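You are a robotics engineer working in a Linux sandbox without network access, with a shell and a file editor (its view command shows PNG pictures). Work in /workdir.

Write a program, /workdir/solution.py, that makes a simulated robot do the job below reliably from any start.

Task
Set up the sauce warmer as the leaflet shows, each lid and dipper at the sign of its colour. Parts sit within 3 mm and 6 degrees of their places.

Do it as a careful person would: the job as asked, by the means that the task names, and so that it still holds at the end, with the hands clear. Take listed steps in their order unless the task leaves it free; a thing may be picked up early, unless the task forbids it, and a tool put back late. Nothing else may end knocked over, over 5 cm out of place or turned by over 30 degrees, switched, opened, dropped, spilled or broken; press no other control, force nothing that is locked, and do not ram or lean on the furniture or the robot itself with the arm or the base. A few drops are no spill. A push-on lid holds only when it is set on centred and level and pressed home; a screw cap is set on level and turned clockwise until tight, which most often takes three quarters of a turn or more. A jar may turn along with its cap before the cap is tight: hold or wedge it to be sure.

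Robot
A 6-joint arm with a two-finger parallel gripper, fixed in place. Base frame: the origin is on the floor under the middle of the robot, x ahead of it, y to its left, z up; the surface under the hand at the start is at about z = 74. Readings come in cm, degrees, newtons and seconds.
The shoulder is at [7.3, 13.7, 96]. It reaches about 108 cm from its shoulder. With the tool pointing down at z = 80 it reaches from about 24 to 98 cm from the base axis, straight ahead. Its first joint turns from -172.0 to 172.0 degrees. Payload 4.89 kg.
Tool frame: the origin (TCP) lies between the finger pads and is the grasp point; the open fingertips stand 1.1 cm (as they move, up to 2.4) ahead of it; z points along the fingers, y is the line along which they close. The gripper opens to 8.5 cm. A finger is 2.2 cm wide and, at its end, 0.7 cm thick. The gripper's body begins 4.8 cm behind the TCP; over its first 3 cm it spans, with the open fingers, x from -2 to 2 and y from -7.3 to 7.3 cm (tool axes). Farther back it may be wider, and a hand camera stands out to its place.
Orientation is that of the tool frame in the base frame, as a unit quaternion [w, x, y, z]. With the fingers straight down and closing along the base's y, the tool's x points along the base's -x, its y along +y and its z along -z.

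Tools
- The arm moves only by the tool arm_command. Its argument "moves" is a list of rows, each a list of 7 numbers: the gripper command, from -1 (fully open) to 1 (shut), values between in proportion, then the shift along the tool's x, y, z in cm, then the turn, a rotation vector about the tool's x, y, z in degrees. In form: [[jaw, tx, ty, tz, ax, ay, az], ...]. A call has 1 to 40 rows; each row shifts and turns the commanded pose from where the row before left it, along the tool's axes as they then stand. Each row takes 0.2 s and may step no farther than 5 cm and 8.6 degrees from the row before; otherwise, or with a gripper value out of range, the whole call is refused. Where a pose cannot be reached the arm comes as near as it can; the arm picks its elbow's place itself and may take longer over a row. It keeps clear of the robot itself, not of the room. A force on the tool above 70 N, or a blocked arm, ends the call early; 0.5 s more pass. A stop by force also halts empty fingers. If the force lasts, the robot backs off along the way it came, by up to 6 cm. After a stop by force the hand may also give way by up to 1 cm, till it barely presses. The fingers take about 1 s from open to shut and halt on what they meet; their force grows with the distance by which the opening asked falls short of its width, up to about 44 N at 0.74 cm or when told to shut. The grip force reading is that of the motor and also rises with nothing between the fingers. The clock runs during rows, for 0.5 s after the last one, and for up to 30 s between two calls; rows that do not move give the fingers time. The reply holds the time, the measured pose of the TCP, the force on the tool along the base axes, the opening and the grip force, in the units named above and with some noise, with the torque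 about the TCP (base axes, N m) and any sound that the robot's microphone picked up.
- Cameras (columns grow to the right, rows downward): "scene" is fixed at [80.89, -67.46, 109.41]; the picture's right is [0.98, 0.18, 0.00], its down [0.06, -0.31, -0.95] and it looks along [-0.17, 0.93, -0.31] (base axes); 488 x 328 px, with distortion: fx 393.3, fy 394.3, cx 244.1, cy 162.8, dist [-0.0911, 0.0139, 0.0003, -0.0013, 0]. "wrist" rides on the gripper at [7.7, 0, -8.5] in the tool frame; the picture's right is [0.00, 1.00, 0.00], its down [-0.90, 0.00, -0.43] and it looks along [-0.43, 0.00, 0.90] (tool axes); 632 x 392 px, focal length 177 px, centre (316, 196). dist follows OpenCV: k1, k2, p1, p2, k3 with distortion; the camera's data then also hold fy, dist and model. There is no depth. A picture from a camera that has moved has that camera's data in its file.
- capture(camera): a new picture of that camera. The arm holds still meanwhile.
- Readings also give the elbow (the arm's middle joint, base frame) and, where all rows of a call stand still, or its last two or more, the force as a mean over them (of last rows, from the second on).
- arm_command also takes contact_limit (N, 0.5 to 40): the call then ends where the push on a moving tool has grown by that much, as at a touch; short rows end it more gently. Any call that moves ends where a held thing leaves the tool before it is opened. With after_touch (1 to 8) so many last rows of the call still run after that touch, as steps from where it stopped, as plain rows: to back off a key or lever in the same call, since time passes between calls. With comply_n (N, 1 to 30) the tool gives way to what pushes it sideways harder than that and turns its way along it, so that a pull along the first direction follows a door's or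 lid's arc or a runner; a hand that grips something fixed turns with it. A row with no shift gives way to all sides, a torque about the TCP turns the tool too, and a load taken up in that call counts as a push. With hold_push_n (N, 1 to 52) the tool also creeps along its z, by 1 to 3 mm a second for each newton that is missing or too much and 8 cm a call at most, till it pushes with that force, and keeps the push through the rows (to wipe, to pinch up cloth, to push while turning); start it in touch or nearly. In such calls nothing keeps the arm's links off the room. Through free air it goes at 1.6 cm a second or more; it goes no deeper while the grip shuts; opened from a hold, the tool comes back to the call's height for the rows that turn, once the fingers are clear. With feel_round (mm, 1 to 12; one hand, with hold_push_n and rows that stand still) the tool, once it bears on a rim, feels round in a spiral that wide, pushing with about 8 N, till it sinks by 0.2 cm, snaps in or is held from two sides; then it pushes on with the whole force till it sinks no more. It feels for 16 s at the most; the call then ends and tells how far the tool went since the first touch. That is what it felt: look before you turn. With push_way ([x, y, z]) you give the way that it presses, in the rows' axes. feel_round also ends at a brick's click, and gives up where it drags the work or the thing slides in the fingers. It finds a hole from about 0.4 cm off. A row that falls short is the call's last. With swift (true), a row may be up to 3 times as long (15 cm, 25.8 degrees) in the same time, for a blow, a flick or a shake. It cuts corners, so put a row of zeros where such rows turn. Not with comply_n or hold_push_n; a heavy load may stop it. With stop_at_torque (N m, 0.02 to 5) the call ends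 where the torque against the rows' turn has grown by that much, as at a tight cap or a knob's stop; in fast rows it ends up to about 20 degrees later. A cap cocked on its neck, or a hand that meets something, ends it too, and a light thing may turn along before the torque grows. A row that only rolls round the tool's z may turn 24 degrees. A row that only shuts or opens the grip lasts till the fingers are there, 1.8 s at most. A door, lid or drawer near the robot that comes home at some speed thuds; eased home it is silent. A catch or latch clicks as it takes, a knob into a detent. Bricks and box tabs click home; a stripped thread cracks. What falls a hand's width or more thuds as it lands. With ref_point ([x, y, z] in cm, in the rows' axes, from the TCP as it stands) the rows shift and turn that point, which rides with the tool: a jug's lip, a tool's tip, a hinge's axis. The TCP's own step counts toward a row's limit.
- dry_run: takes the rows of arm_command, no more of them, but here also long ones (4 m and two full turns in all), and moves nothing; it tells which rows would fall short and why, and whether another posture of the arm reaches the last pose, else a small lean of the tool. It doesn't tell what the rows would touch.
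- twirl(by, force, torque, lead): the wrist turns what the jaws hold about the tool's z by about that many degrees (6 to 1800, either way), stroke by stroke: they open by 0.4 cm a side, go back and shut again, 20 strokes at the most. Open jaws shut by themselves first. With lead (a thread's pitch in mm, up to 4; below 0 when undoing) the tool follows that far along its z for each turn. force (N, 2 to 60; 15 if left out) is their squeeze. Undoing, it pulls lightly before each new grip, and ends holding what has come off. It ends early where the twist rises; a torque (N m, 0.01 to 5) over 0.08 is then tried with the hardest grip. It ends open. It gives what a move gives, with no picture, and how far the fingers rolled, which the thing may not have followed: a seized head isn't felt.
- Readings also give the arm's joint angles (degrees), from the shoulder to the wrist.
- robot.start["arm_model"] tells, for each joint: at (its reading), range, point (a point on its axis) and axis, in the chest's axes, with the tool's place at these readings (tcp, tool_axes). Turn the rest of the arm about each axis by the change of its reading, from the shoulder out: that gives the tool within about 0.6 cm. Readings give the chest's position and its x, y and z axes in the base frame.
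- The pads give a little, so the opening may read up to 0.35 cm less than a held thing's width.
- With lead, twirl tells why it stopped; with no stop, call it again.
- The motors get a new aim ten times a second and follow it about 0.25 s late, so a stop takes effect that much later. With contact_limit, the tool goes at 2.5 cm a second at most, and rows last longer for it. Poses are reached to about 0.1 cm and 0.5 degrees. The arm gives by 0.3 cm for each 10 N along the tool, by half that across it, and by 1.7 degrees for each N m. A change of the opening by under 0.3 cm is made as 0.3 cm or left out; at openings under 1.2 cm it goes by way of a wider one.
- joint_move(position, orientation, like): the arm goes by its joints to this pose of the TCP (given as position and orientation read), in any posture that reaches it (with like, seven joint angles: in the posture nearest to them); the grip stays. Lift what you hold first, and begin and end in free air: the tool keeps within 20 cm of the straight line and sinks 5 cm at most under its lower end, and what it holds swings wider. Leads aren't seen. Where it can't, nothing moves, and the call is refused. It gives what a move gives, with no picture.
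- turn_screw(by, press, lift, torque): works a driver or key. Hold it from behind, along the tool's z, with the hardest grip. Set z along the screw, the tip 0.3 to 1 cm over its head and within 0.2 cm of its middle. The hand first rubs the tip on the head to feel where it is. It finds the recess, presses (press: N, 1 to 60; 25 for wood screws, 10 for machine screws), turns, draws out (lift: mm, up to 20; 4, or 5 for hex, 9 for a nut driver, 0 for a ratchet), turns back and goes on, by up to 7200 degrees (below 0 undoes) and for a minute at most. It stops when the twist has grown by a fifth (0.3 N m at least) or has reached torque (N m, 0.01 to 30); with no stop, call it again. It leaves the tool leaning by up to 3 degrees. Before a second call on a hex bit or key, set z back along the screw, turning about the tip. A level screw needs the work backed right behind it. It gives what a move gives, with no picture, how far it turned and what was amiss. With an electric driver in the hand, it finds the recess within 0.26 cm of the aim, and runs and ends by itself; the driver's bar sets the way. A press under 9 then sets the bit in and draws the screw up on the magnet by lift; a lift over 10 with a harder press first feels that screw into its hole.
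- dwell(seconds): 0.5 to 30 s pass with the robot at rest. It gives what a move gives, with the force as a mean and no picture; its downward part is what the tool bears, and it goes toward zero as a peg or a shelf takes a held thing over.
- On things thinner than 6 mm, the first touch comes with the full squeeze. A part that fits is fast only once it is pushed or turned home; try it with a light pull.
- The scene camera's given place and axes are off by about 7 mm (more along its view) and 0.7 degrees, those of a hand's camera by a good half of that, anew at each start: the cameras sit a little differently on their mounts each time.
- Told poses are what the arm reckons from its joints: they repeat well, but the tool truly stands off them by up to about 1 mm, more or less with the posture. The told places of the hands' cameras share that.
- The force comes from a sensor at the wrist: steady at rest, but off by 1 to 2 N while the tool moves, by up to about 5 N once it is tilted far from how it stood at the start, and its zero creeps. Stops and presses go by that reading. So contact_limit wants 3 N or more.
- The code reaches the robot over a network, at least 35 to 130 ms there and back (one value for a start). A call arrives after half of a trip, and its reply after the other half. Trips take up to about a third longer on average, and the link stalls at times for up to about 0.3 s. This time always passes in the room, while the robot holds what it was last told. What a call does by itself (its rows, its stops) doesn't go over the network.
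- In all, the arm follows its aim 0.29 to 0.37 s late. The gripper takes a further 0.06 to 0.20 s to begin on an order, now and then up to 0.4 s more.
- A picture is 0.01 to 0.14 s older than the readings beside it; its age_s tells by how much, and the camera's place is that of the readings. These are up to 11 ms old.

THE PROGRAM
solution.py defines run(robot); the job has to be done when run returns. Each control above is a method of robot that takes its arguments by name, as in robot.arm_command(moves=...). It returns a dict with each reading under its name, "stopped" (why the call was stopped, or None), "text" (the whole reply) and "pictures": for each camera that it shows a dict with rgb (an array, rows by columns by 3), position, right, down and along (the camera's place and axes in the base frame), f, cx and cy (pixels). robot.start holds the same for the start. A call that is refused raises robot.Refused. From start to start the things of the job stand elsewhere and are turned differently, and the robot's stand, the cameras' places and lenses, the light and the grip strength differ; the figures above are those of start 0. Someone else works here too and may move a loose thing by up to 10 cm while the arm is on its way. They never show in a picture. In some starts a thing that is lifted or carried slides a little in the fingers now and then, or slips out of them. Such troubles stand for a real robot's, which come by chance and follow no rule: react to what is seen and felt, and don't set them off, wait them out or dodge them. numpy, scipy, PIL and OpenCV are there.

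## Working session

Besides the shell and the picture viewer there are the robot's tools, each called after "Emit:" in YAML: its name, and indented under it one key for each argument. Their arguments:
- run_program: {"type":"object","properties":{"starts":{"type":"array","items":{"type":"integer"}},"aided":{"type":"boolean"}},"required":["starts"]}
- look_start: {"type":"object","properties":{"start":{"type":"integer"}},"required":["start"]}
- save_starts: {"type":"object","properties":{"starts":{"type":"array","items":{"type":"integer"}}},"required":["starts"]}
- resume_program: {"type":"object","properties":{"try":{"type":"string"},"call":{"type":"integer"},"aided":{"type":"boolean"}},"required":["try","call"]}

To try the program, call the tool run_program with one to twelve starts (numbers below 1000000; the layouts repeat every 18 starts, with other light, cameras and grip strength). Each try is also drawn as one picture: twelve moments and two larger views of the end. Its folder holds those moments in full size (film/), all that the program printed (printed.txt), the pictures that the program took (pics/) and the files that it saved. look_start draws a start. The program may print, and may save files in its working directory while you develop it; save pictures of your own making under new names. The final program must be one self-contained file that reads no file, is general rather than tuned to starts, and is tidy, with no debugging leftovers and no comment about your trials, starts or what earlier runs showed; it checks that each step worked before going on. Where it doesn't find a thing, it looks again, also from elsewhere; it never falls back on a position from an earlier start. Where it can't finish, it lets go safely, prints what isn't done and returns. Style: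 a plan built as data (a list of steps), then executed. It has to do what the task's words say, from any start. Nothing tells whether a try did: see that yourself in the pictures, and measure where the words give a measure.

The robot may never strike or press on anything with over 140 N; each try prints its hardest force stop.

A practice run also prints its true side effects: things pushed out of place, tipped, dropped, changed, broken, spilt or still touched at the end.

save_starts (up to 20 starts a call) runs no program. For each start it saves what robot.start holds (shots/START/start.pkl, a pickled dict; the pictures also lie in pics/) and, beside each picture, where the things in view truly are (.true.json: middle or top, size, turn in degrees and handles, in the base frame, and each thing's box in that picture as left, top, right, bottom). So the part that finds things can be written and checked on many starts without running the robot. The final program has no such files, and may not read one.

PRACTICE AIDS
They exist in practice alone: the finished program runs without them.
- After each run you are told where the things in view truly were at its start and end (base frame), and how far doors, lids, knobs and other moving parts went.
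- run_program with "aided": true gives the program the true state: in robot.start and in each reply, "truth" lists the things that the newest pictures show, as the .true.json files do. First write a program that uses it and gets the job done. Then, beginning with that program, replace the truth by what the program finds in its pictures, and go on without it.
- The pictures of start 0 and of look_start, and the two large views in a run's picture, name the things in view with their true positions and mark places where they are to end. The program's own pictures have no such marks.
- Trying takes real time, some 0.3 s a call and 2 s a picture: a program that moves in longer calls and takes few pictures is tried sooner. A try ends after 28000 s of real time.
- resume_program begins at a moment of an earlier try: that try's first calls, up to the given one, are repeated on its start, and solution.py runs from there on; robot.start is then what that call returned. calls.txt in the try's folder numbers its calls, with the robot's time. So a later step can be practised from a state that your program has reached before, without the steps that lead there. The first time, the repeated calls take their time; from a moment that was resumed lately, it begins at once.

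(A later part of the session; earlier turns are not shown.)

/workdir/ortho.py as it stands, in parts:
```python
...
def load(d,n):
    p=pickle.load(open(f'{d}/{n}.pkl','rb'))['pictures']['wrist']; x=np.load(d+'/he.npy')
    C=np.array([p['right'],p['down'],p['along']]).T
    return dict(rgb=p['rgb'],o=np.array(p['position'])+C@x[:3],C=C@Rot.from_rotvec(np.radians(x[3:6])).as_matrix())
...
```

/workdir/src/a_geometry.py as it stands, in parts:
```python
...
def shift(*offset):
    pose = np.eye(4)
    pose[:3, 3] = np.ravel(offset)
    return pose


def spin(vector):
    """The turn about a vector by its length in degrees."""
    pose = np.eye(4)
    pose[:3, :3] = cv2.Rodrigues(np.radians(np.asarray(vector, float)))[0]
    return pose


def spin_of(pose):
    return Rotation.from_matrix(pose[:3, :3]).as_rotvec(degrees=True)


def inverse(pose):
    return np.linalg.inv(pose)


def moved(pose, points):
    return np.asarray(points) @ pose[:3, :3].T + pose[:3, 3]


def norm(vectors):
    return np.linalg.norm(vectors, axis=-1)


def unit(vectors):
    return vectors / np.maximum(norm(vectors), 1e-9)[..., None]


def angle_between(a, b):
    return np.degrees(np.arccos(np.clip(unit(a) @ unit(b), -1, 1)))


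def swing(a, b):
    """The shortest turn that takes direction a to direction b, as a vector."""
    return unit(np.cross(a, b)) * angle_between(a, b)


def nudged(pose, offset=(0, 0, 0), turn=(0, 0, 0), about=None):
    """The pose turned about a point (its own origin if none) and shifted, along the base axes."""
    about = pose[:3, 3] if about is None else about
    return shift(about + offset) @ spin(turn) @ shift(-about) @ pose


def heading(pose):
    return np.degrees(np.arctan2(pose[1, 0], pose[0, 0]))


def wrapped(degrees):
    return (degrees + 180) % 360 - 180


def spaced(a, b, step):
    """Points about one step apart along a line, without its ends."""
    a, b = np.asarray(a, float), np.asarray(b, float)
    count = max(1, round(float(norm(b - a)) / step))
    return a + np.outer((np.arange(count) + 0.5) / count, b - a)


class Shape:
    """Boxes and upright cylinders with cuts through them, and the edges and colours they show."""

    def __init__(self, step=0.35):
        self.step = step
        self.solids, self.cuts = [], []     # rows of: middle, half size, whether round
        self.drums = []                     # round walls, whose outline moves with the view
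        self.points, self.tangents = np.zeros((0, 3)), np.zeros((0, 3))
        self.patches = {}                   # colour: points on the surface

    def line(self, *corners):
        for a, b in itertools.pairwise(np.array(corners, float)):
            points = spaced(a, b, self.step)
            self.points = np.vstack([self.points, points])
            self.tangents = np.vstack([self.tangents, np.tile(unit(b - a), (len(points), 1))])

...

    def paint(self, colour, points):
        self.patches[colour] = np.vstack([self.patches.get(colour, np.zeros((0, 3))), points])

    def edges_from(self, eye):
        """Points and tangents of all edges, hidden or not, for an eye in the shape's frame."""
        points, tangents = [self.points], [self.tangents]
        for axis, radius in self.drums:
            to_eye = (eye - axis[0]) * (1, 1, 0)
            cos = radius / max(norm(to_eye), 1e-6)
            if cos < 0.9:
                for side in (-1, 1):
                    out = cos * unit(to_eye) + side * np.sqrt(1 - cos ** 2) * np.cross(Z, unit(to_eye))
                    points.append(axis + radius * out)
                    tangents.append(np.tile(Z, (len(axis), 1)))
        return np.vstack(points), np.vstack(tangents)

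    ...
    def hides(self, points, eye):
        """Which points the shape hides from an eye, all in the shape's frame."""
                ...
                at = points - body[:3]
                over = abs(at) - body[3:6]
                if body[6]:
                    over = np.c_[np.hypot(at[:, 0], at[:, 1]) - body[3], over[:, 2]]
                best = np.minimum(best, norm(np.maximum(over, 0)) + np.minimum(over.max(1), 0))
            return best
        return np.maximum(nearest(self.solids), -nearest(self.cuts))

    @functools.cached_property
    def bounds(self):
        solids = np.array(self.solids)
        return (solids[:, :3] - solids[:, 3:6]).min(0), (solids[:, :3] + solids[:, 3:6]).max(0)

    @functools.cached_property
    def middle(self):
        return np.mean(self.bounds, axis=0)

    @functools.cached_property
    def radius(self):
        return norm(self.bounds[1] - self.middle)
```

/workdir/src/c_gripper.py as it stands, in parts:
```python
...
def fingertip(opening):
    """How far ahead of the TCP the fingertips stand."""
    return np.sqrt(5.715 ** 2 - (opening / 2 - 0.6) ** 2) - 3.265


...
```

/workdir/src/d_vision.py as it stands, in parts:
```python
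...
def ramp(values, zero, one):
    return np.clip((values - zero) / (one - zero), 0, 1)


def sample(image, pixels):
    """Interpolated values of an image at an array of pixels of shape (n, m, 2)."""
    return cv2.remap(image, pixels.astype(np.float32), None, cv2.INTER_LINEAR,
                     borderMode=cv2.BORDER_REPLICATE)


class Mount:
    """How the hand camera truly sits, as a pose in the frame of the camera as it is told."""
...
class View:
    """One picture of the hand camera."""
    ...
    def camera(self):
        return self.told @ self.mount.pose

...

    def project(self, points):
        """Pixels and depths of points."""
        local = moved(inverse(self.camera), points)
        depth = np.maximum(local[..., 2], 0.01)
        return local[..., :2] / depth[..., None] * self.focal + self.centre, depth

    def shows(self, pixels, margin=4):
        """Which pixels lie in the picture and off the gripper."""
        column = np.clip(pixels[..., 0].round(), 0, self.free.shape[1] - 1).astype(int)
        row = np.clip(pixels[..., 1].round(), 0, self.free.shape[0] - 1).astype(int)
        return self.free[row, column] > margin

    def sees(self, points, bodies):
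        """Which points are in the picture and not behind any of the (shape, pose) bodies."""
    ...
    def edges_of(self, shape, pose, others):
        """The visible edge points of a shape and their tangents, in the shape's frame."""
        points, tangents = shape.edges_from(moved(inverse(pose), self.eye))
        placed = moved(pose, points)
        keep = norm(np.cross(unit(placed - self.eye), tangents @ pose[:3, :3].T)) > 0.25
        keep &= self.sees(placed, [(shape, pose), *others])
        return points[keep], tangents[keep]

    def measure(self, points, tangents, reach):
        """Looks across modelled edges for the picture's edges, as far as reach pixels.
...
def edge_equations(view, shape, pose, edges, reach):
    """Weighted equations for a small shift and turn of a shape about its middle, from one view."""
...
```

View /workdir/v/a.png

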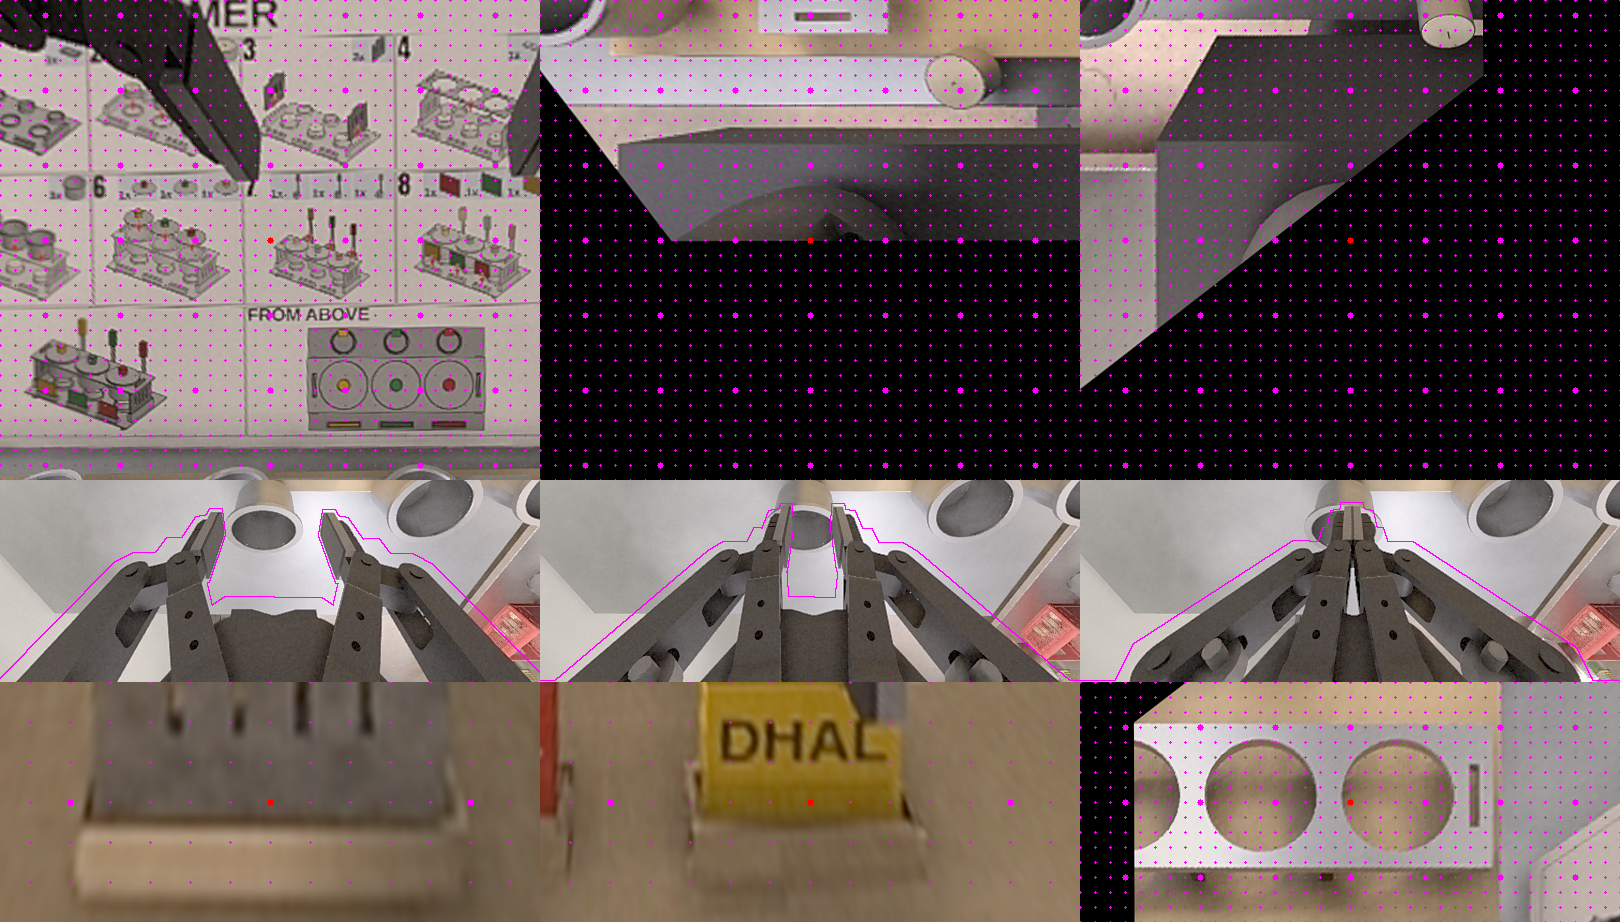

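```bash
cd /workdir
python3 - <<'E'
s=open('src/a_geometry.py').read()
s=s.replace('''        self.points, self.tangents = np.zeros((0, 3)), np.zeros((0, 3))
''','''        self.points, self.tangents = np.zeros((0, 3)), np.zeros((0, 3))
        self.facing = np.zeros((0, 3))      # the side from which alone an edge shows, if any
''')
a=s.index('    def line(self'); b=s.index('    def paint(')
s=s[:a]+'''    def edge(self, points, tangents, facing):
        self.points = np.vstack([self.points, points])
        self.tangents = np.vstack([self.tangents, np.broadcast_to(tangents, points.shape)])
        self.facing = np.vstack([self.facing, np.broadcast_to(facing, points.shape)])

    def line(self, *corners, facing=0):
        for a, b in itertools.pairwise(np.array(corners, float)):
            self.edge(spaced(a, b, self.step), unit(b - a), facing)

    def rectangle(self, x, y, length, width, z, facing=0):
        self.line(*[(x + i * length / 2, y + j * width / 2, z)
                    for i, j in ((1, 1), (-1, 1), (-1, -1), (1, -1), (1, 1))], facing=facing)

    def circle(self, x, y, radius, z, facing=0):
        out = ring(4 * round(1.6 * radius / self.step))
        self.edge(out * radius + (x, y, z), np.cross(Z, out), facing)

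    def box(self, x, y, length, width, low, high, edges="", cut=False):
        (self.cuts if cut else self.solids).append(
            (x, y, (low + high) / 2, length / 2, width / 2, (high - low) / 2 + 0.01 * cut, 0))
        for z, facing in self.levels(low, high, edges):
            self.rectangle(x, y, length, width, z, facing)
        if "side" in edges:
            for i, j in itertools.product((-length / 2, length / 2), (-width / 2, width / 2)):
                self.line((x + i, y + j, low), (x + i, y + j, high))

    def cylinder(self, x, y, radius, low, high, edges="", cut=False):
        (self.cuts if cut else self.solids).append(
            (x, y, (low + high) / 2, radius, radius, (high - low) / 2 + 0.01 * cut, 1))
        for z, facing in self.levels(low, high, edges):
            self.circle(x, y, radius, z, facing)
        if "side" in edges:
            self.drums.append((spaced((x, y, low), (x, y, high), self.step), radius))

    @staticmethod
    def levels(low, high, edges):
        """A sheet shows only the outline of the face that is turned to the eye."""
        named = {"top": [(high, 0)], "foot": [(low, 0)], "sheet": [(high, Z), (low, -Z)]}
        return [level for name in edges.split() for level in named.get(name, [])]

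'''+s[b:]
s=s.replace('''        points, tangents = [self.points], [self.tangents]
''','''        shown = ((eye - self.points) * self.facing).sum(1) >= 0
        points, tangents = [self.points[shown]], [self.tangents[shown]]
''')
s=s.replace('''class Shape:''','''def ring(count):
    """Level directions, evenly spread."""
    angles = np.linspace(0, 2 * np.pi, count, endpoint=False)
    return np.c_[np.cos(angles), np.sin(angles), 0 * angles]


class Shape:''')
open('src/a_geometry.py','w').write(s)
E
cat > src/b_parts.py <<'E'
# ------------------------------------------------------------------------------------- parts
# A shape's origin is the middle of its foot. The base's x runs along it, its signs are at -y.

BOARD_SIZE = np.array([88.0, 34.0])
BOARD_THICKNESS = 1.0
COLOURS = ("red", "green", "yellow")
PITCH = 9.0                                  # between the three places of the warmer
DECK = 1.8                                   # height of the base's deck
CANDLE_Y, DIPPER_Y, SIGN_Y = -1.0, 6.4, -7.84
PANEL_X, PANEL_HEIGHT = 14.0, 8.0
PLATE_THICKNESS, RIM_THICKNESS, POT_HEIGHT, LID_PLUG = 0.3, 0.3, 5.2, 0.5
LEAFLET_SIZE = np.array([32.0, 27.6])
LEAFLET_ON_BOARD = shift(0, 19.2, -0.5) @ spin(60 * X)
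LEAFLET_KNOBS = [(5.0, 4.4, 0), (8.5, 4.4, 0), (12.0, 4.4, 0)]  # in the drawing from above


def board_shape():
    shape = Shape(step=1.5)
    shape.box(0, 0, *BOARD_SIZE, -BOARD_THICKNESS, 0, "top")
    shape.paint("wood", [(x, y, 0) for x in np.linspace(-42, 42, 15) for y in (-15, -8, 0, 8, 15)])
    shape.paint("grey", [(x, y, 0) for x in np.linspace(-42, 42, 15) for y in (-19, 19)]
                + [(x, y, 0) for x in (-47, 47) for y in np.linspace(-15, 15, 10)])
    return shape


def leaflet_shape():
    shape = Shape(step=1.0)
    shape.box(0, LEAFLET_SIZE[1] / 2, *LEAFLET_SIZE, -0.4, 0, "top")
    return shape


def base_shape():
    shape = Shape(step=0.5)
    shape.box(0, 0, 29.87, 17.47, 0, DECK, "top")
    for x in (-PITCH, 0, PITCH):
        for y, inner, top in ((CANDLE_Y, 2.29, 2.4), (DIPPER_Y, 1.89, 2.95)):
            shape.cylinder(x, y, inner + 0.3, DECK, top, "top foot")
            shape.cylinder(x, y, inner, DECK, top, "foot", cut=True)
            shape.circle(x, y, inner, top - 0.09)
        shape.box(x, SIGN_Y, 5.92, 1.21, DECK, 2.96, "top side foot")
        shape.box(x, SIGN_Y, 5.34, 0.6, DECK, 2.96, cut=True)
        shape.rectangle(x, SIGN_Y, 5.32, 0.57, 2.8)
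    for x in (-PANEL_X, PANEL_X):
        shape.box(x, CANDLE_Y, 1.19, 9.68, DECK, 3.97, "top side foot")
        shape.box(x, CANDLE_Y, 0.64, 9.16, DECK, 3.97, cut=True)
        shape.rectangle(x, CANDLE_Y, 0.62, 9.14, 3.8)
    shape.paint("grey", [(x, y, DECK) for x in (-13, -4.5, 4.5, 13) for y in (-6.5, -3, 2, 5, 8)])
    return shape


def candle_shape():
    shape = Shape(step=0.25)
    shape.cylinder(0, 0, 2.17, 0, 2.18, "sheet side")
    shape.paint("wax", np.vstack([ring(8) * 1.6, ring(4) * 0.7]) + (0, 0, 2.17))
    return shape


def panel_shape():
    shape = Shape(step=0.3)
    shape.box(0, 0, 0.47, 8.98, 0, PANEL_HEIGHT)
    shape.box(0, 0, 0.47, 3.97, PANEL_HEIGHT, 9.14)
    slits = (-2.4, -0.8, 0.8, 2.4)
    for y in slits:
        shape.box(0, y, 0.5, 0.39, 2.83, 6.35, cut=True)
    for side in (-1, 1):
        x = 0.23 * side
        half = [(x, 4.49, 0), (x, 4.49, 7.98), (x, 1.98, 7.98), (x, 1.98, 9.13)]
        shape.line(*half, *[(x, -y, z) for _, y, z in half[::-1]], half[0])
        for y in slits:
            shape.line((x, y - 0.19, 2.84), (x, y - 0.19, 6.34), (x, y + 0.19, 6.34),
                       (x, y + 0.19, 2.84), (x, y - 0.19, 2.84), facing=side * X)
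    shape.paint("grey", [(0, y, z) for y in (-3.8, -1.6, 0, 1.6, 3.8) for z in (6.8, 7.5)]
                + [(0, y, 8.6) for y in (-1.3, 0, 1.3)])
    return shape


def plate_shape():
    shape = Shape(step=0.45)
    shape.box(0, 0, 30.46, 9.43, 0, PLATE_THICKNESS, "sheet")
    for x in (-PITCH, 0, PITCH):
        shape.cylinder(x, 0, 3.7, 0, PLATE_THICKNESS, "sheet", cut=True)
    for x in (-PANEL_X, PANEL_X):
        shape.box(x, 0, 0.65, 4.19, 0, PLATE_THICKNESS, "sheet", cut=True)
    shape.paint("grey", [(x, y, PLATE_THICKNESS) for x in (-13, -4.5, 4.5, 13) for y in (-3.5, 3.5)])
    return shape


def pot_shape():
    shape = Shape(step=0.3)
    shape.cylinder(0, 0, 4.17, POT_HEIGHT - RIM_THICKNESS, POT_HEIGHT - 0.02, "sheet")
    shape.cylinder(0, 0, 3.58, 0, POT_HEIGHT - RIM_THICKNESS, "side")
    shape.cylinder(0, 0, 3.43, 0.15, POT_HEIGHT - 0.02, "top foot", cut=True)
    shape.circle(0, 0, 3.58, 0, facing=-Z)
    shape.paint("grey", np.vstack([ring(12) * 3.8, ring(4) * 2]) + (0, 0, POT_HEIGHT - 0.05))
    return shape


def lid_shape(colour):
    shape = Shape(step=0.25)
    shape.cylinder(0, 0, 3.25, 0, LID_PLUG)
    shape.cylinder(0, 0, 4.1, LID_PLUG, 0.8, "sheet")
    shape.cylinder(0, 0, 1.06, 0.8, 3.1, "top side foot")
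    shape.paint(colour, [(x, y, z) for x, y, _ in ring(4) * 0.6 for z in (1.5, 2.7)])
    shape.paint("grey", ring(12) * 3.5 + (0, 0, 0.8))
    return shape


def dipper_shape(colour):
    """The stem stands on the cup's +y side."""
    shape = Shape(step=0.25)
    shape.cylinder(0, 0, 1.78, 0, 3.0, "top side")
    shape.cylinder(0, 0, 1.62, 0.15, 3.0, cut=True)
    shape.circle(0, 0, 1.78, 0, facing=-Z)
    shape.box(0, 1.5, 0.98, 0.22, 3.05, 10.0, "side")
    shape.box(0, 1.5, 1.48, 1.06, 10.08, 13.92, "top side foot")
    shape.paint(colour, [(x, 1.5, z) for x in (-0.35, 0.35) for z in (10.7, 11.6, 12.5, 13.4)])
    return shape


def sign_shape(colour):
    shape = Shape(step=0.25)
    shape.box(0, 0, 5.14, 0.47, 0, 4.38, "top side foot")
    shape.paint(colour, [(x, 0, z) for x in (-2.2, -1.1, 0, 1.1, 2.2) for z in (3.5, 4.0)])
    return shape


def block(length, width, low, high):
    shape = Shape()
    shape.box(0, 0, length, width, low, high)
    return shape


@dataclass(frozen=True, eq=False)
class Grasp:
    """A way to hold a part: the tool's pose in the part's frame."""
    tool: np.ndarray
    width: float
    cost: float
    sidle: float = 0.0      # the fingers come in from this far along the tool's x


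def grasps(point, closing, width, leans, depths, approach=-Z, cost=0.0, sidle=0.0):
    """Grasps at a point, leaning about the closing line, with the tips some depth past the point."""
    axes = np.eye(4)
    axes[:3, :3] = np.c_[np.cross(closing, approach), closing, approach]
    return [Grasp(shift(point) @ axes @ spin(lean * Y) @ shift(0, 0, depth - fingertip(width)), width,
                  cost + abs(lean) / 25 + 0.5 * rank, sidle)
            for lean in leans for rank, depth in enumerate(depths)]


def either_way(*angles):
    return sorted({sign * angle for angle in angles for sign in (-1, 1)})


@dataclass(frozen=True, eq=False)
class Kind:
    name: str
    shape: Shape
    symmetry: int           # so many turns about its z leave it the same; 0 if it is round
    rests: tuple            # (turn, height of its origin): how it may lie on a level surface
    tumbles: tuple = ()     # the same for ways it lies only after a fall
    grasps: tuple = ()
    stand: Shape = None     # what holds it on the board at the start
    entry: float = 0.0      # how deep it goes into its seat


UPRIGHT = (0 * X, 0.0)


def make_kinds():
    lying = [(spin_of(spin(92 * X) @ spin(roll * Z)), 1.75) for roll in (0, 90, 180, 270)]
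    kinds = [
        Kind("base", base_shape(), 1, (UPRIGHT,)),
        Kind("candle", candle_shape(), 0, (UPRIGHT, (19 * X, -0.35)),
             ((180 * X, 2.2), (90 * X, 2.2)),
             grasps((0, 0, 1.65), Y, 4.38, either_way(0, 12, 24, 36, 48, 60), (0.8, 0.45)),
             entry=0.6),
        Kind("panel", panel_shape(), 2, (UPRIGHT,), ((90 * Y, 0.25),),
             sum((grasps((0, y, z), side * X, 0.5, either_way(0, 15, 30, 45), (1.5,), cost=abs(y) / 2)
                  for y, z in ((0, 8.0), (-2.8, 7.0), (2.8, 7.0)) for side in (-1, 1)), []),
             block(1.3, 9.9, 0, 1.6), entry=2.2),
        Kind("plate", plate_shape(), 2, ((0 * X, 1.7),), (UPRIGHT,),
             sum((grasps((x, 0, 0.15), side * X, 1.95, either_way(0, 15), (1.2,))
                  for x in (-PITCH / 2, PITCH / 2) for side in (-1, 1)), []),
             entry=1.2),
        Kind("pot", pot_shape(), 0, (UPRIGHT, (15 * X, -0.3)), ((180 * X, 5.2), (97 * X, 4.2)),
             sum((grasps((0, 0, 5.05), Y, 8.3, either_way(0, 12, 24), (0.9,), sidle=sidle)
                  for sidle in (-3.0, 3.0)), []),
             entry=4.9)]
    for colour in COLOURS:
        kinds += [
            Kind(f"{colour} lid", lid_shape(colour), 0, (UPRIGHT, (16 * X, -0.25)),
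                 ((141 * X, 3.15), (180 * X, 3.2)),
                 grasps((0, 0, 2.3), Y, 2.2, either_way(0, 12, 24, 36, 48), (1.15, 0.7)), entry=0.5),
            Kind(f"{colour} dipper", dipper_shape(colour), 1, (UPRIGHT, *lying), (),
                 sum((grasps((0, 1.5, 12.2), closing, width, either_way(0, 15, 30, 45, 60), (1.5,), cost=cost)
                      for way, width, cost in ((Y, 1.2, 0), (X, 1.6, 0.3)) for closing in (-way, way)), []),
                 entry=1.2),
            Kind(f"{colour} sign", sign_shape(colour), 2, (UPRIGHT,), ((90 * X, 0.25),),
                 sum((grasps((0, 0, 3.4), closing, width, either_way(0, 12, 24, 36, 48), (1.4, 0.9))
                      for way, width in ((Y, 0.5), (X, 5.2)) for closing in (-way, way)), []),
                 block(6.1, 1.3, 0, 1.25), entry=1.2)]
    return {kind.name: kind for kind in kinds}


E
cat > src/e_search.py <<'E'
def fit(shape, pose, views, others=(), give=(1, 1, 1, 10, 10, 10), reaches=(4, 3, 2, 1.5, 1.2),
        axes=np.eye(3)):
    """The pose near the given one at which the shape's edges meet those of the pictures.

    give tells how far it may be expected to shift and turn along and about the axes.
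    """
    frame = np.kron(np.eye(2), axes)
    stiffness = frame @ np.diag(1 / np.square(give, dtype=float)) @ frame.T
    total = np.zeros(6)
    for reach in reaches:
        edges = [view.edges_of(shape, pose, others) for view in views]
        for _ in range(3):
            matrix, vector = stiffness.copy(), -stiffness @ total
            for view, seen in zip(views, edges):
                if len(seen[0]):
                    rows, offsets, _ = edge_equations(view, shape, pose, seen, reach)
                    matrix += rows.T @ rows / reach
                    vector += rows.T @ offsets / reach
            step = np.linalg.solve(matrix, vector)
            total += step
            pose = nudged(pose, step[:3], step[3:], moved(pose, shape.middle))
    return pose


def match(shape, pose, views, others=()):
    """How well the pictures bear out a shape at a pose (0 to 1), and how much of it they show."""
    met, count, agreed = 0.0, 0, {colour: [] for colour in shape.patches}
    for view in views:
        points, tangents = view.edges_of(shape, pose, others)
        if len(points):
            offset, clear, _ = view.measure(moved(pose, points), tangents @ pose[:3, :3].T, 1.5)
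            met += (clear * ramp(abs(offset), 1.4, 0.6)).sum()
            count += len(points)
        for colour, patch in shape.patches.items():
            patch = moved(pose, patch)
            patch = patch[view.sees(patch, others)]
            if len(patch):
                agreed[colour] += list(sample(view.colours[colour], view.project(patch)[0][None])[0])
    coloured = min((np.mean(values) for values in agreed.values() if values), default=1.0)
    return met / max(count, 1) * ramp(coloured, 0.15, 0.65), count / len(shape.points)


def calibrate(mount, shape, pose, views):
    """Finds how the camera sits on the hand from views of one shape; gives the shape's pose."""
    stiffness = np.diag(1 / np.square([3, 3, 3, 10, 0.02, 0.02][:3] + [0.3, 0.3, 10] + [0.5] * 6))
    for reach in (7, 6, 5, 4, 3, 2, 1.5, 1.2, 1.2):
        edges = [view.edges_of(shape, pose, ()) for view in views]
        for _ in range(4):
            matrix, vector = stiffness.copy(), np.zeros(12)
            for view, seen in zip(views, edges):
                rows, offsets, points = edge_equations(view, shape, pose, seen, reach)
                axes, rate = view.camera[:3, :3], rows[:, :3]
                rows = np.c_[rows, -rate @ axes, -np.radians(np.cross(points - view.eye, rate)) @ axes]
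                matrix += rows.T @ rows
                vector += rows.T @ offsets
            step = np.linalg.solve(matrix, vector)
            pose = nudged(pose, step[:3], step[3:6], moved(pose, shape.middle))
            mount.pose = mount.pose @ shift(step[6:9]) @ spin(step[9:])
    return pose


class Sweep:
    """Level slices through a region, each holding the edges and colours that views see there.

    Only what truly lies in a slice falls on the same cells from all views, so sliding a shape's
    level edges over the slices finds it without a first guess.
    """

    def __init__(self, views, frame, low, high, cell=0.25):
        self.views, self.frame, self.low, self.cell = views, frame, np.array(low, float), cell
        self.grid = np.stack(np.meshgrid(*[np.arange(a, b, cell) for a, b in zip(low, high)]), -1)
        self.slices = {}

    def slice(self, level):
        if level not in self.slices:
            height = np.full_like(self.grid[..., :1], 2 * level * self.cell)
            points = moved(self.frame, np.concatenate([self.grid, height], -1))
            sums, weights = {}, 0
            for view in self.views:
                pixels, _ = view.project(points)
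                ways = points - view.eye
                weight = np.float32(view.shows(pixels) * (30 * ways[..., 2] / norm(ways) ** 2) ** 4)
                tones = sample(view.tones, pixels)
                dx, dy = (cv2.Sobel(tones, -1, *order, scale=1 / 8) for order in ((1, 0), (0, 1)))
                xx, yy, xy = (np.einsum("ijk,ijk->ij", a, b) for a, b in ((dx, dx), (dy, dy), (dx, dy)))
                layers = {name: sample(image, pixels) for name, image in view.colours.items()}
                layers.update(cos=(xx - yy) / (xx + yy + 0.003), sin=2 * xy / (xx + yy + 0.003))
                for name, layer in layers.items():
                    sums[name] = sums.get(name, 0) + layer * weight
                weights += weight
            self.slices[level] = {name: cv2.GaussianBlur(layer / (weights + 0.03), (0, 0), 0.6)
                                  .astype(np.float16) for name, layer in sums.items()}
        return self.slices[level]

    def gather(self, points, names, weights):
        """For each cell, the mean of weighted layers at the points, laid out from that cell."""
        total = np.zeros(self.grid.shape[:2], np.float32)
        cells = np.rint(points / self.cell / (1, 1, 2)).astype(int)
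        for level in np.unique(cells[:, 2]):
            here = cells[:, 2] == level
            low = np.minimum(cells[here, :2].min(0), 0)
            for name, weight in zip(names, weights):
                kernel = np.zeros((np.maximum(cells[here, :2].max(0), 0) - low + 1)[::-1], np.float32)
                np.add.at(kernel, tuple((cells[here, :2] - low).T[::-1]), weight[here])
                total += cv2.filter2D(np.float32(self.slice(level)[name]), -1, kernel,
                                      anchor=tuple(-low), borderType=cv2.BORDER_CONSTANT)
        return total / len(points)

    def score(self, shape, lie):
        """The score at each cell for a shape that lies in a given way over it."""
        eye = moved(inverse(lie), 500 * Z)
        points, tangents = shape.edges_from(eye)
        tangents = tangents @ lie[:3, :3].T
        keep = (abs(tangents[:, 2]) < 0.7) & ~shape.hides(points, eye)
        doubled = 2 * np.arctan2(tangents[keep, 1], tangents[keep, 0])
        edges = self.gather(moved(lie, points[keep]), ("cos", "sin"), (-np.cos(doubled), -np.sin(doubled)))
        coloured = [self.gather(moved(lie, patch), (colour,), np.ones((1, len(patch))))
                    for colour, patch in shape.patches.items()]
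        return (edges + 0.15) * np.min(coloured, axis=0)

    def guesses(self, shape, lies, count):
        """The likeliest poses of a shape: the best way for it to lie at each of the best places."""
        best, which = np.zeros(self.grid.shape[:2], np.float32), np.zeros(self.grid.shape[:2], int)
        for index, lie in enumerate(lies):
            score = self.score(shape, lie)
            which[score > best] = index
            best = np.maximum(best, score)
        rows, columns = np.nonzero((best == ndimage.maximum_filter(best, 7)) & (best > 0.05))
        order = np.argsort(-best[rows, columns])[:count]
        return [self.frame @ shift(*self.grid[row, column], 0) @ lies[which[row, column]]
                for row, column in zip(rows[order], columns[order])]


def ways_to_lie(kind, rest, height):
    """Poses of a part at rest on a surface, its middle over the origin, turned every way."""
    pose = shift(0, 0, height + rest[1]) @ spin(rest[0])
    pose = shift(-moved(pose, kind.shape.middle) * (1, 1, 0)) @ pose
    upright = abs(pose[2, 2]) > 0.999
    if kind.symmetry == 0:
        turns = [0] if upright else np.arange(0, 360, 30 if pose[2, 2] > 0.9 else 15)
    else:
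        span = norm(np.ptp(moved(pose, kind.shape.points)[:, :2], axis=0))
        turns = np.arange(0, 360 / kind.symmetry if upright else 360, min(15, 90 / span))
    return [spin(turn * Z) @ pose for turn in turns]


E
python3 - <<'E'
s=open('/workdir/src/d_vision.py').read()
s=s.replace('''    def project(self, points):''','''    @functools.cached_property
    def colours(self):
        """For each colour, how well each pixel fits it."""
        smooth = cv2.GaussianBlur(self.rgb.astype(np.float32) / 255, (0, 0), 0.7)
        hue, strength, light = cv2.split(cv2.cvtColor(smooth, cv2.COLOR_RGB2HSV))

        def hued(middle, half):
            return ramp(abs(wrapped(hue - middle)), half + 5, half) * ramp(light, 0.06, 0.12)
        return {"red": hued(0, 12) * ramp(strength, 0.4, 0.55),
                "green": hued(130, 35) * ramp(strength, 0.25, 0.4),
                "yellow": hued(46, 7) * ramp(strength, 0.6, 0.72),
                "wood": hued(37, 9) * ramp(strength, 0.22, 0.32),
                "grey": ramp(strength, 0.38, 0.24),
                "wax": ramp(strength, 0.42, 0.3) * hued(50, 35) * ramp(light / np.median(light), 0.9, 1.2)}

    def project(self, points):''')
open('/workdir/src/d_vision.py','w').write(s)
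s=open('/workdir/src/e_search.py').read()
s=s.replace("[3, 3, 3, 10, 0.02, 0.02][:3] + [0.3, 0.3, 10] + [0.5] * 6","[3, 3, 3, 1, 1, 10] + [0.5] * 6")
open('/workdir/src/e_search.py','w').write(s)
E
cat > src/f_arm.py <<'E'
# --------------------------------------------------------------------------------------- arm

class Trouble(Exception):
    """Something did not go as planned; the step may be tried again."""


def tool_pose(position, yaw, lean=(0, 0, 0)):
    """The tool pointing down, its camera behind it as seen along yaw, then leaned by a turn."""
    return shift(position) @ spin(lean) @ spin(yaw * Z) @ spin(180 * Y)


def yaw_and_lean(pose):
    lean = swing(-Z, pose[:3, 2])
    return heading(spin(-lean) @ pose @ spin(-180 * Y)), lean


class Links:
    """The arm's inverse kinematics in the posture it starts in: elbow up, wrist outward."""

    def __init__(self, start):
        model = start["arm_model"]
        point, axis = np.array(model["point"]) + start["chest position"], np.array(model["axis"])
        sideways, tcp = axis[1], np.add(model["tcp"], start["chest position"])

        def in_plane(vector):
            return norm(vector - sideways * (vector @ sideways))
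        self.shoulder = point[0]
        self.upper, self.fore = in_plane(point[3] - point[1]), in_plane(point[4] - point[3])
        self.offset = (point[5] - point[0]) @ sideways
        self.hand = (tcp - point[5]) @ axis[6]
        self.knuckle = in_plane(tcp - self.hand * axis[6] - point[5])

    def solve(self, pose):
        """For a tool pose: room left to the arm's limits, last joint angle, points along the arm."""
        along = pose[:3, 2]
        wrist = pose[:3, 3] - self.hand * along - self.shoulder
        turn = np.arctan2(wrist[1], wrist[0]) - np.arcsin(min(1, self.offset / np.hypot(*wrist[:2])))
        out, sideways = np.array([np.cos(turn), np.sin(turn), 0]), np.array([-np.sin(turn), np.cos(turn), 0])
        back = unit(np.cross(sideways, along))
        joint = wrist + self.knuckle * back
        forearm_end = joint - self.offset * sideways
        span = norm(forearm_end)
        roll = np.degrees(np.arctan2(np.cross(back, pose[:3, 0]) @ along, back @ pose[:3, 0]))
        room = min(self.upper + self.fore - 1.0 - span, span - 18.0, forearm_end @ out - 5.0,
                   (168 - abs(roll)) / 3, (60 - abs(angle_between(sideways, along) - 90)) / 3)
        foot = (self.upper ** 2 - self.fore ** 2 + span ** 2) / (2 * span)
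        elbow = unit(forearm_end) * foot + np.cross(unit(forearm_end), sideways) * np.sqrt(
            max(self.upper ** 2 - foot ** 2, 0))
        points = [wrist, (wrist + joint) / 2, joint, (joint + forearm_end) / 2,
                  *np.linspace(forearm_end, elbow, 6)]
        return room, roll, np.array(points) + self.shoulder


class Arm:
    """The robot's controls in terms of poses, and its latest readings."""

    def __init__(self, robot):
        self.robot, self.links, self.mount = robot, Links(robot.start), Mount()
        self.jaw = -1.0
        self.note(robot.start)

    def note(self, reply):
        w, x, y, z = reply["orientation"]
        self.pose = shift(reply["position"])
        self.pose[:3, :3] = Rotation.from_quat([x, y, z, w]).as_matrix()
        self.opening, self.force = reply["gripper_width"], np.array(reply["ft_force"])
        self.stopped = reply["stopped"]

    def rows(self, poses):
        steps = [inverse(a) @ b for a, b in itertools.pairwise([self.pose, *poses])]
        return [[self.jaw, *step[:3, 3].tolist(), *spin_of(step).tolist()] for step in steps]

    def can_follow(self, poses):
        return "fall short" not in self.robot.dry_run(moves=self.rows(poses))["text"]

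    def follow(self, poses, **options):
        """Goes through poses that lie a row apart. Tells whether it got through without a stop."""
        rows = self.rows(poses)
        for first in range(0, len(rows), 40):
            self.note(self.robot.arm_command(moves=rows[first:first + 40], **options))
            if self.stopped:
                return False
        return True

    def line(self, goal, step=3.0, start=None):
        """Poses along a straight move, a step apart at most."""
        start = self.pose if start is None else start
        offset, turn = goal[:3, 3] - start[:3, 3], spin_of(goal @ inverse(start))
        count = int(max(norm(offset) / step, norm(turn) / min(7.5, 4 * step))) + 1
        return [nudged(start, offset * k / count, turn * k / count) for k in range(1, count + 1)]

    def set_opening(self, opening):
        self.jaw = float(np.clip(1 - 2 * opening / FULL_OPENING, -1, 1))
        self.follow([self.pose, self.pose])

    def look(self):
        picture = self.robot.capture(camera="wrist")["pictures"]["wrist"]
        return View(picture, self.opening, self.mount)


E
cat > src/t_survey.py <<'E'
import pickle
def run(robot):
    arm=Arm(robot); out=[]
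    def go(g):
        arm.follow(arm.line(g,4.5)+[g])
    def look(tag):
        pic=robot.capture(camera='wrist')['pictures']['wrist']; out.append((tag,pic,arm.opening)); return View(pic,arm.opening,arm.mount)
    p=arm.pose[:3,3]; az=np.degrees(np.arctan2(p[1],p[0]))
    go(tool_pose(moved(spin(az*Z),(48,0,122)),az)); v=look('high')
    shape=board_shape(); sw=Sweep([v],shift(0,0,75),(-40,-100),(120,100),1.0)
    gs=sw.guesses(shape,[spin(a*Z) for a in range(0,180,3)],3)
    gs=[fit(shape,g,[v],give=(5,5,.3,.1,.1,5),reaches=(8,6,4,3,2)) for g in gs]
    ms=[match(shape,g,[v]) for g in gs]; print(ms); B=gs[int(np.argmax([m[0] for m in ms]))]
    if B[:2,1]@B[:2,3]<0: B=B@spin(180*Z)
    print(B[:3,3],heading(B))
    def reachable(t,yaw,dist,lean0=0):
        t=moved(B,t); rad=unit((t-arm.links.shoulder)*(1,1,0))
        for k in (0,10,-10,20,-20,30,-30,40,50):
            P=tool_pose(t,yaw,np.cross(rad,Z)*k+lean0)@shift(-2.0,0,8.6-dist)
            if arm.links.solve(P)[0]>0: return P
    yaw=heading(B)+90
    for x,y in [(-36,-11),(-12,-11),(12,-11),(36,-11),(36,12),(12,12),(-12,12),(-36,12)]:
        P=reachable((x,y,0),yaw,32); go(P); look('survey'); print(arm.stopped,np.round(arm.pose[:3,3]-P[:3,3],1),arm.links.solve(arm.pose)[:2])
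    for dy,ln in [(0,-8),(-60,15),(-120,15),(0,25),(60,15),(120,15)]:
        y=yaw+dy; P=reachable((0,5,2),y,22,ln*spin(y*Z)[:3,1]*-1)
        if P is None: continue
        go(tool_pose(moved(B,(0,2,22)),y-dy/2)); go(P); look('cal')
    pickle.dump(dict(B=B,out=out),open('survey.pkl','wb'))
E
cat > build.sh <<'E'
#!/bin/bash
# build.sh [extra files]: concatenates src/[a-s]_*.py and the extras into solution.py
cd /workdir; cat src/[a-s]_*.py "$@" > solution.py; python3 -m py_compile solution.py && wc -l solution.py
E
chmod +x build.sh; ./build.sh src/t_survey.py; python3 - <<'E'
import sys; sys.path.insert(0,'/workdir')
from solution import *
import time
for s in range(18):
    d=pickle.load(open(f'/workdir/shots/{s}/start.pkl','rb')); L=Links(d)
    w,x,y,z=d['orientation']; P=shift(d['position']); P[:3,:3]=Rotation.from_quat([x,y,z,w]).as_matrix()
    r=L.solve(P)
    if s<3: print(vars(L),r[:2],d['joint angles'][-1],r[2][-1],d['elbow'])
    v=View(d['pictures']['wrist'],8.5,Mount()); t=time.time()
    shape=board_shape(); sw=Sweep([v],shift(0,0,75),(-40,-100),(120,100),1.0)
    gs=sw.guesses(shape,[spin(a*Z) for a in range(0,180,3)],3)
    gs=[fit(shape,g,[v],give=(5,5,.3,.1,.1,5),reaches=(8,6,4,3,2)) for g in gs]
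    print(s,[(g[:3,3].round(1).tolist(),round(heading(g),1),np.round(match(shape,g,[v]),2).tolist()) for g in gs[:2]],round(time.time()-t,1))
K=make_kinds(); print({k:(len(v.shape.points),len(v.grasps)) for k,v in K.items()})
E
```

```text
856 solution.py
{'shoulder': array([5.99e+00, 1.00e-02, 9.60e+01]), 'upper': np.float64(42.49524035870785), 'fore': np.float64(39.193800527805074), 'offset': np.float64(13.405095), 'hand': np.float64(24.203473000000002), 'knuckle': np.float64(9.998729563457548)} (np.float64(20.0), np.float64(-5.515707523911568)) -5.5 [ 6.67652801e+00 -5.62950891e-02  1.38489643e+02] [6.71, 0.61, 138.5]
0 [([70.5, 5.5, 74.5], np.float64(134.7), [0.41, 0.73]), ([54.2, 22.0, 74.4], np.float64(134.7), [0.69, 0.63])] 0.7
{'shoulder': array([ 5.980e+00, -1.000e-02,  9.599e+01]), 'upper': np.float64(42.501999718492165), 'fore': np.float64(39.20622649972687), 'offset': np.float64(13.396410000000003), 'hand': np.float64(24.208924999999997), 'knuckle': np.float64(9.99500277079893)} (np.float64(19.95140776611757), np.float64(-70.9595463989245)) -71.0 [  2.37303439  10.37396794 137.04585207] [3.09, 10.6, 137.01]
1 [([39.2, -23.0, 74.9], np.float64(89.7), [0.71, 0.87]), ([39.1, -44.7, 74.9], np.float64(89.7), [0.32, 0.87])] 0.7
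{'shoulder': array([ 6.0e+00, -1.0e-02,  9.6e+01]), 'upper': np.float64(42.50014567338381), 'fore': np.float64(39.19705842370142), 'offset': np.float64(13.400495), 'hand': np.float64(24.202616000000017), 'knuckle': np.float64(9.999830622942149)} (np.float64(20.0), np.float64(-22.532779177783038)) -22.5 [ 6.10157299e+00 -5.21410052e-02  1.38500003e+02] [6.41, 0.63, 138.51]
2 [([58.6, 24.9, 75.1], np.float64(134.7), [0.53, 0.64]), ([73.7, 9.7, 75.1], np.float64(134.7), [0.51, 0.7])] 0.7
3 [([57.8, 25.6, 75.4], np.float64(135.2), [0.49, 0.64]), ([66.8, 16.7, 75.4], np.float64(135.2), [0.56, 0.61])] 0.8
4 [([55.3, 18.3, 74.6], np.float64(135.3), [0.85, 0.79]), ([53.0, 20.6, 74.6], np.float64(135.3), [0.57, 0.81])] 0.8
5 [([53.0, 17.2, 75.5], np.float64(134.4), [0.58, 0.6]), ([45.2, 25.1, 75.6], np.float64(134.4), [0.63, 0.57])] 0.6
6 [([53.2, 7.1, 74.9], np.float64(135.1), [0.62, 0.63]), ([73.4, -15.1, 75.1], np.float64(132.1), [0.13, 0.84])] 0.7
7 [([60.3, 0.7, 75.0], np.float64(133.6), [0.41, 0.74]), ([52.0, 9.3, 75.0], np.float64(133.7), [0.55, 0.69])] 0.8
8 [([62.1, 6.2, 74.6], np.float64(135.7), [0.4, 0.81]), ([46.3, 21.7, 74.6], np.float64(135.8), [0.57, 0.68])] 0.7
9 [([58.9, 23.4, 75.1], np.float64(134.6), [0.76, 0.66]), ([54.6, 27.7, 75.1], np.float64(134.6), [0.48, 0.71])] 0.7
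10 [([38.9, -23.9, 75.1], np.float64(90.0), [0.61, 0.88]), ([38.9, -44.9, 75.1], np.float64(90.0), [0.36, 0.88])] 0.7
11 [([69.7, -1.5, 75.3], np.float64(135.5), [0.46, 0.82]), ([54.1, 13.8, 75.4], np.float64(135.6), [0.59, 0.72])] 0.9
12 [([70.6, 13.4, 75.0], np.float64(135.8), [0.34, 0.62]), ([53.3, 30.1, 75.0], np.float64(135.8), [0.41, 0.6])] 0.7
13 [([72.2, -3.5, 74.9], np.float64(135.2), [0.36, 0.75]), ([54.6, 14.0, 74.8], np.float64(135.3), [0.71, 0.7])] 0.7
14 [([71.3, 10.5, 75.4], np.float64(133.4), [0.29, 0.77]), ([67.2, 14.9, 75.4], np.float64(133.5), [0.32, 0.76])] 0.8
15 [([53.1, 17.4, 74.6], np.float64(136.0), [0.63, 0.72]), ([69.2, 1.9, 74.8], np.float64(136.0), [0.41, 0.82])] 0.7
16 [([38.4, 39.3, 75.6], np.float64(179.3), [0.54, 0.52]), ([68.5, 38.9, 75.6], np.float64(-0.6), [0.36, 0.63])] 0.7
17 [([70.5, 8.8, 75.4], np.float64(133.1), [0.18, 0.7]), ([62.2, 17.4, 75.4], np.float64(133.1), [0.13, 0.7])] 0.8
{'base': (1402, 0), 'candle': (112, 22), 'panel': (450, 42), 'plate': (748, 12), 'pot': (396, 10), 'red lid': (264, 18), 'red dipper': (300, 36), 'red sign': (164, 72), 'green lid': (264, 18), 'green dipper': (300, 36), 'green sign': (164, 72), 'yellow lid': (264, 18), 'yellow dipper': (300, 36), 'yellow sign': (164, 72)}
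```

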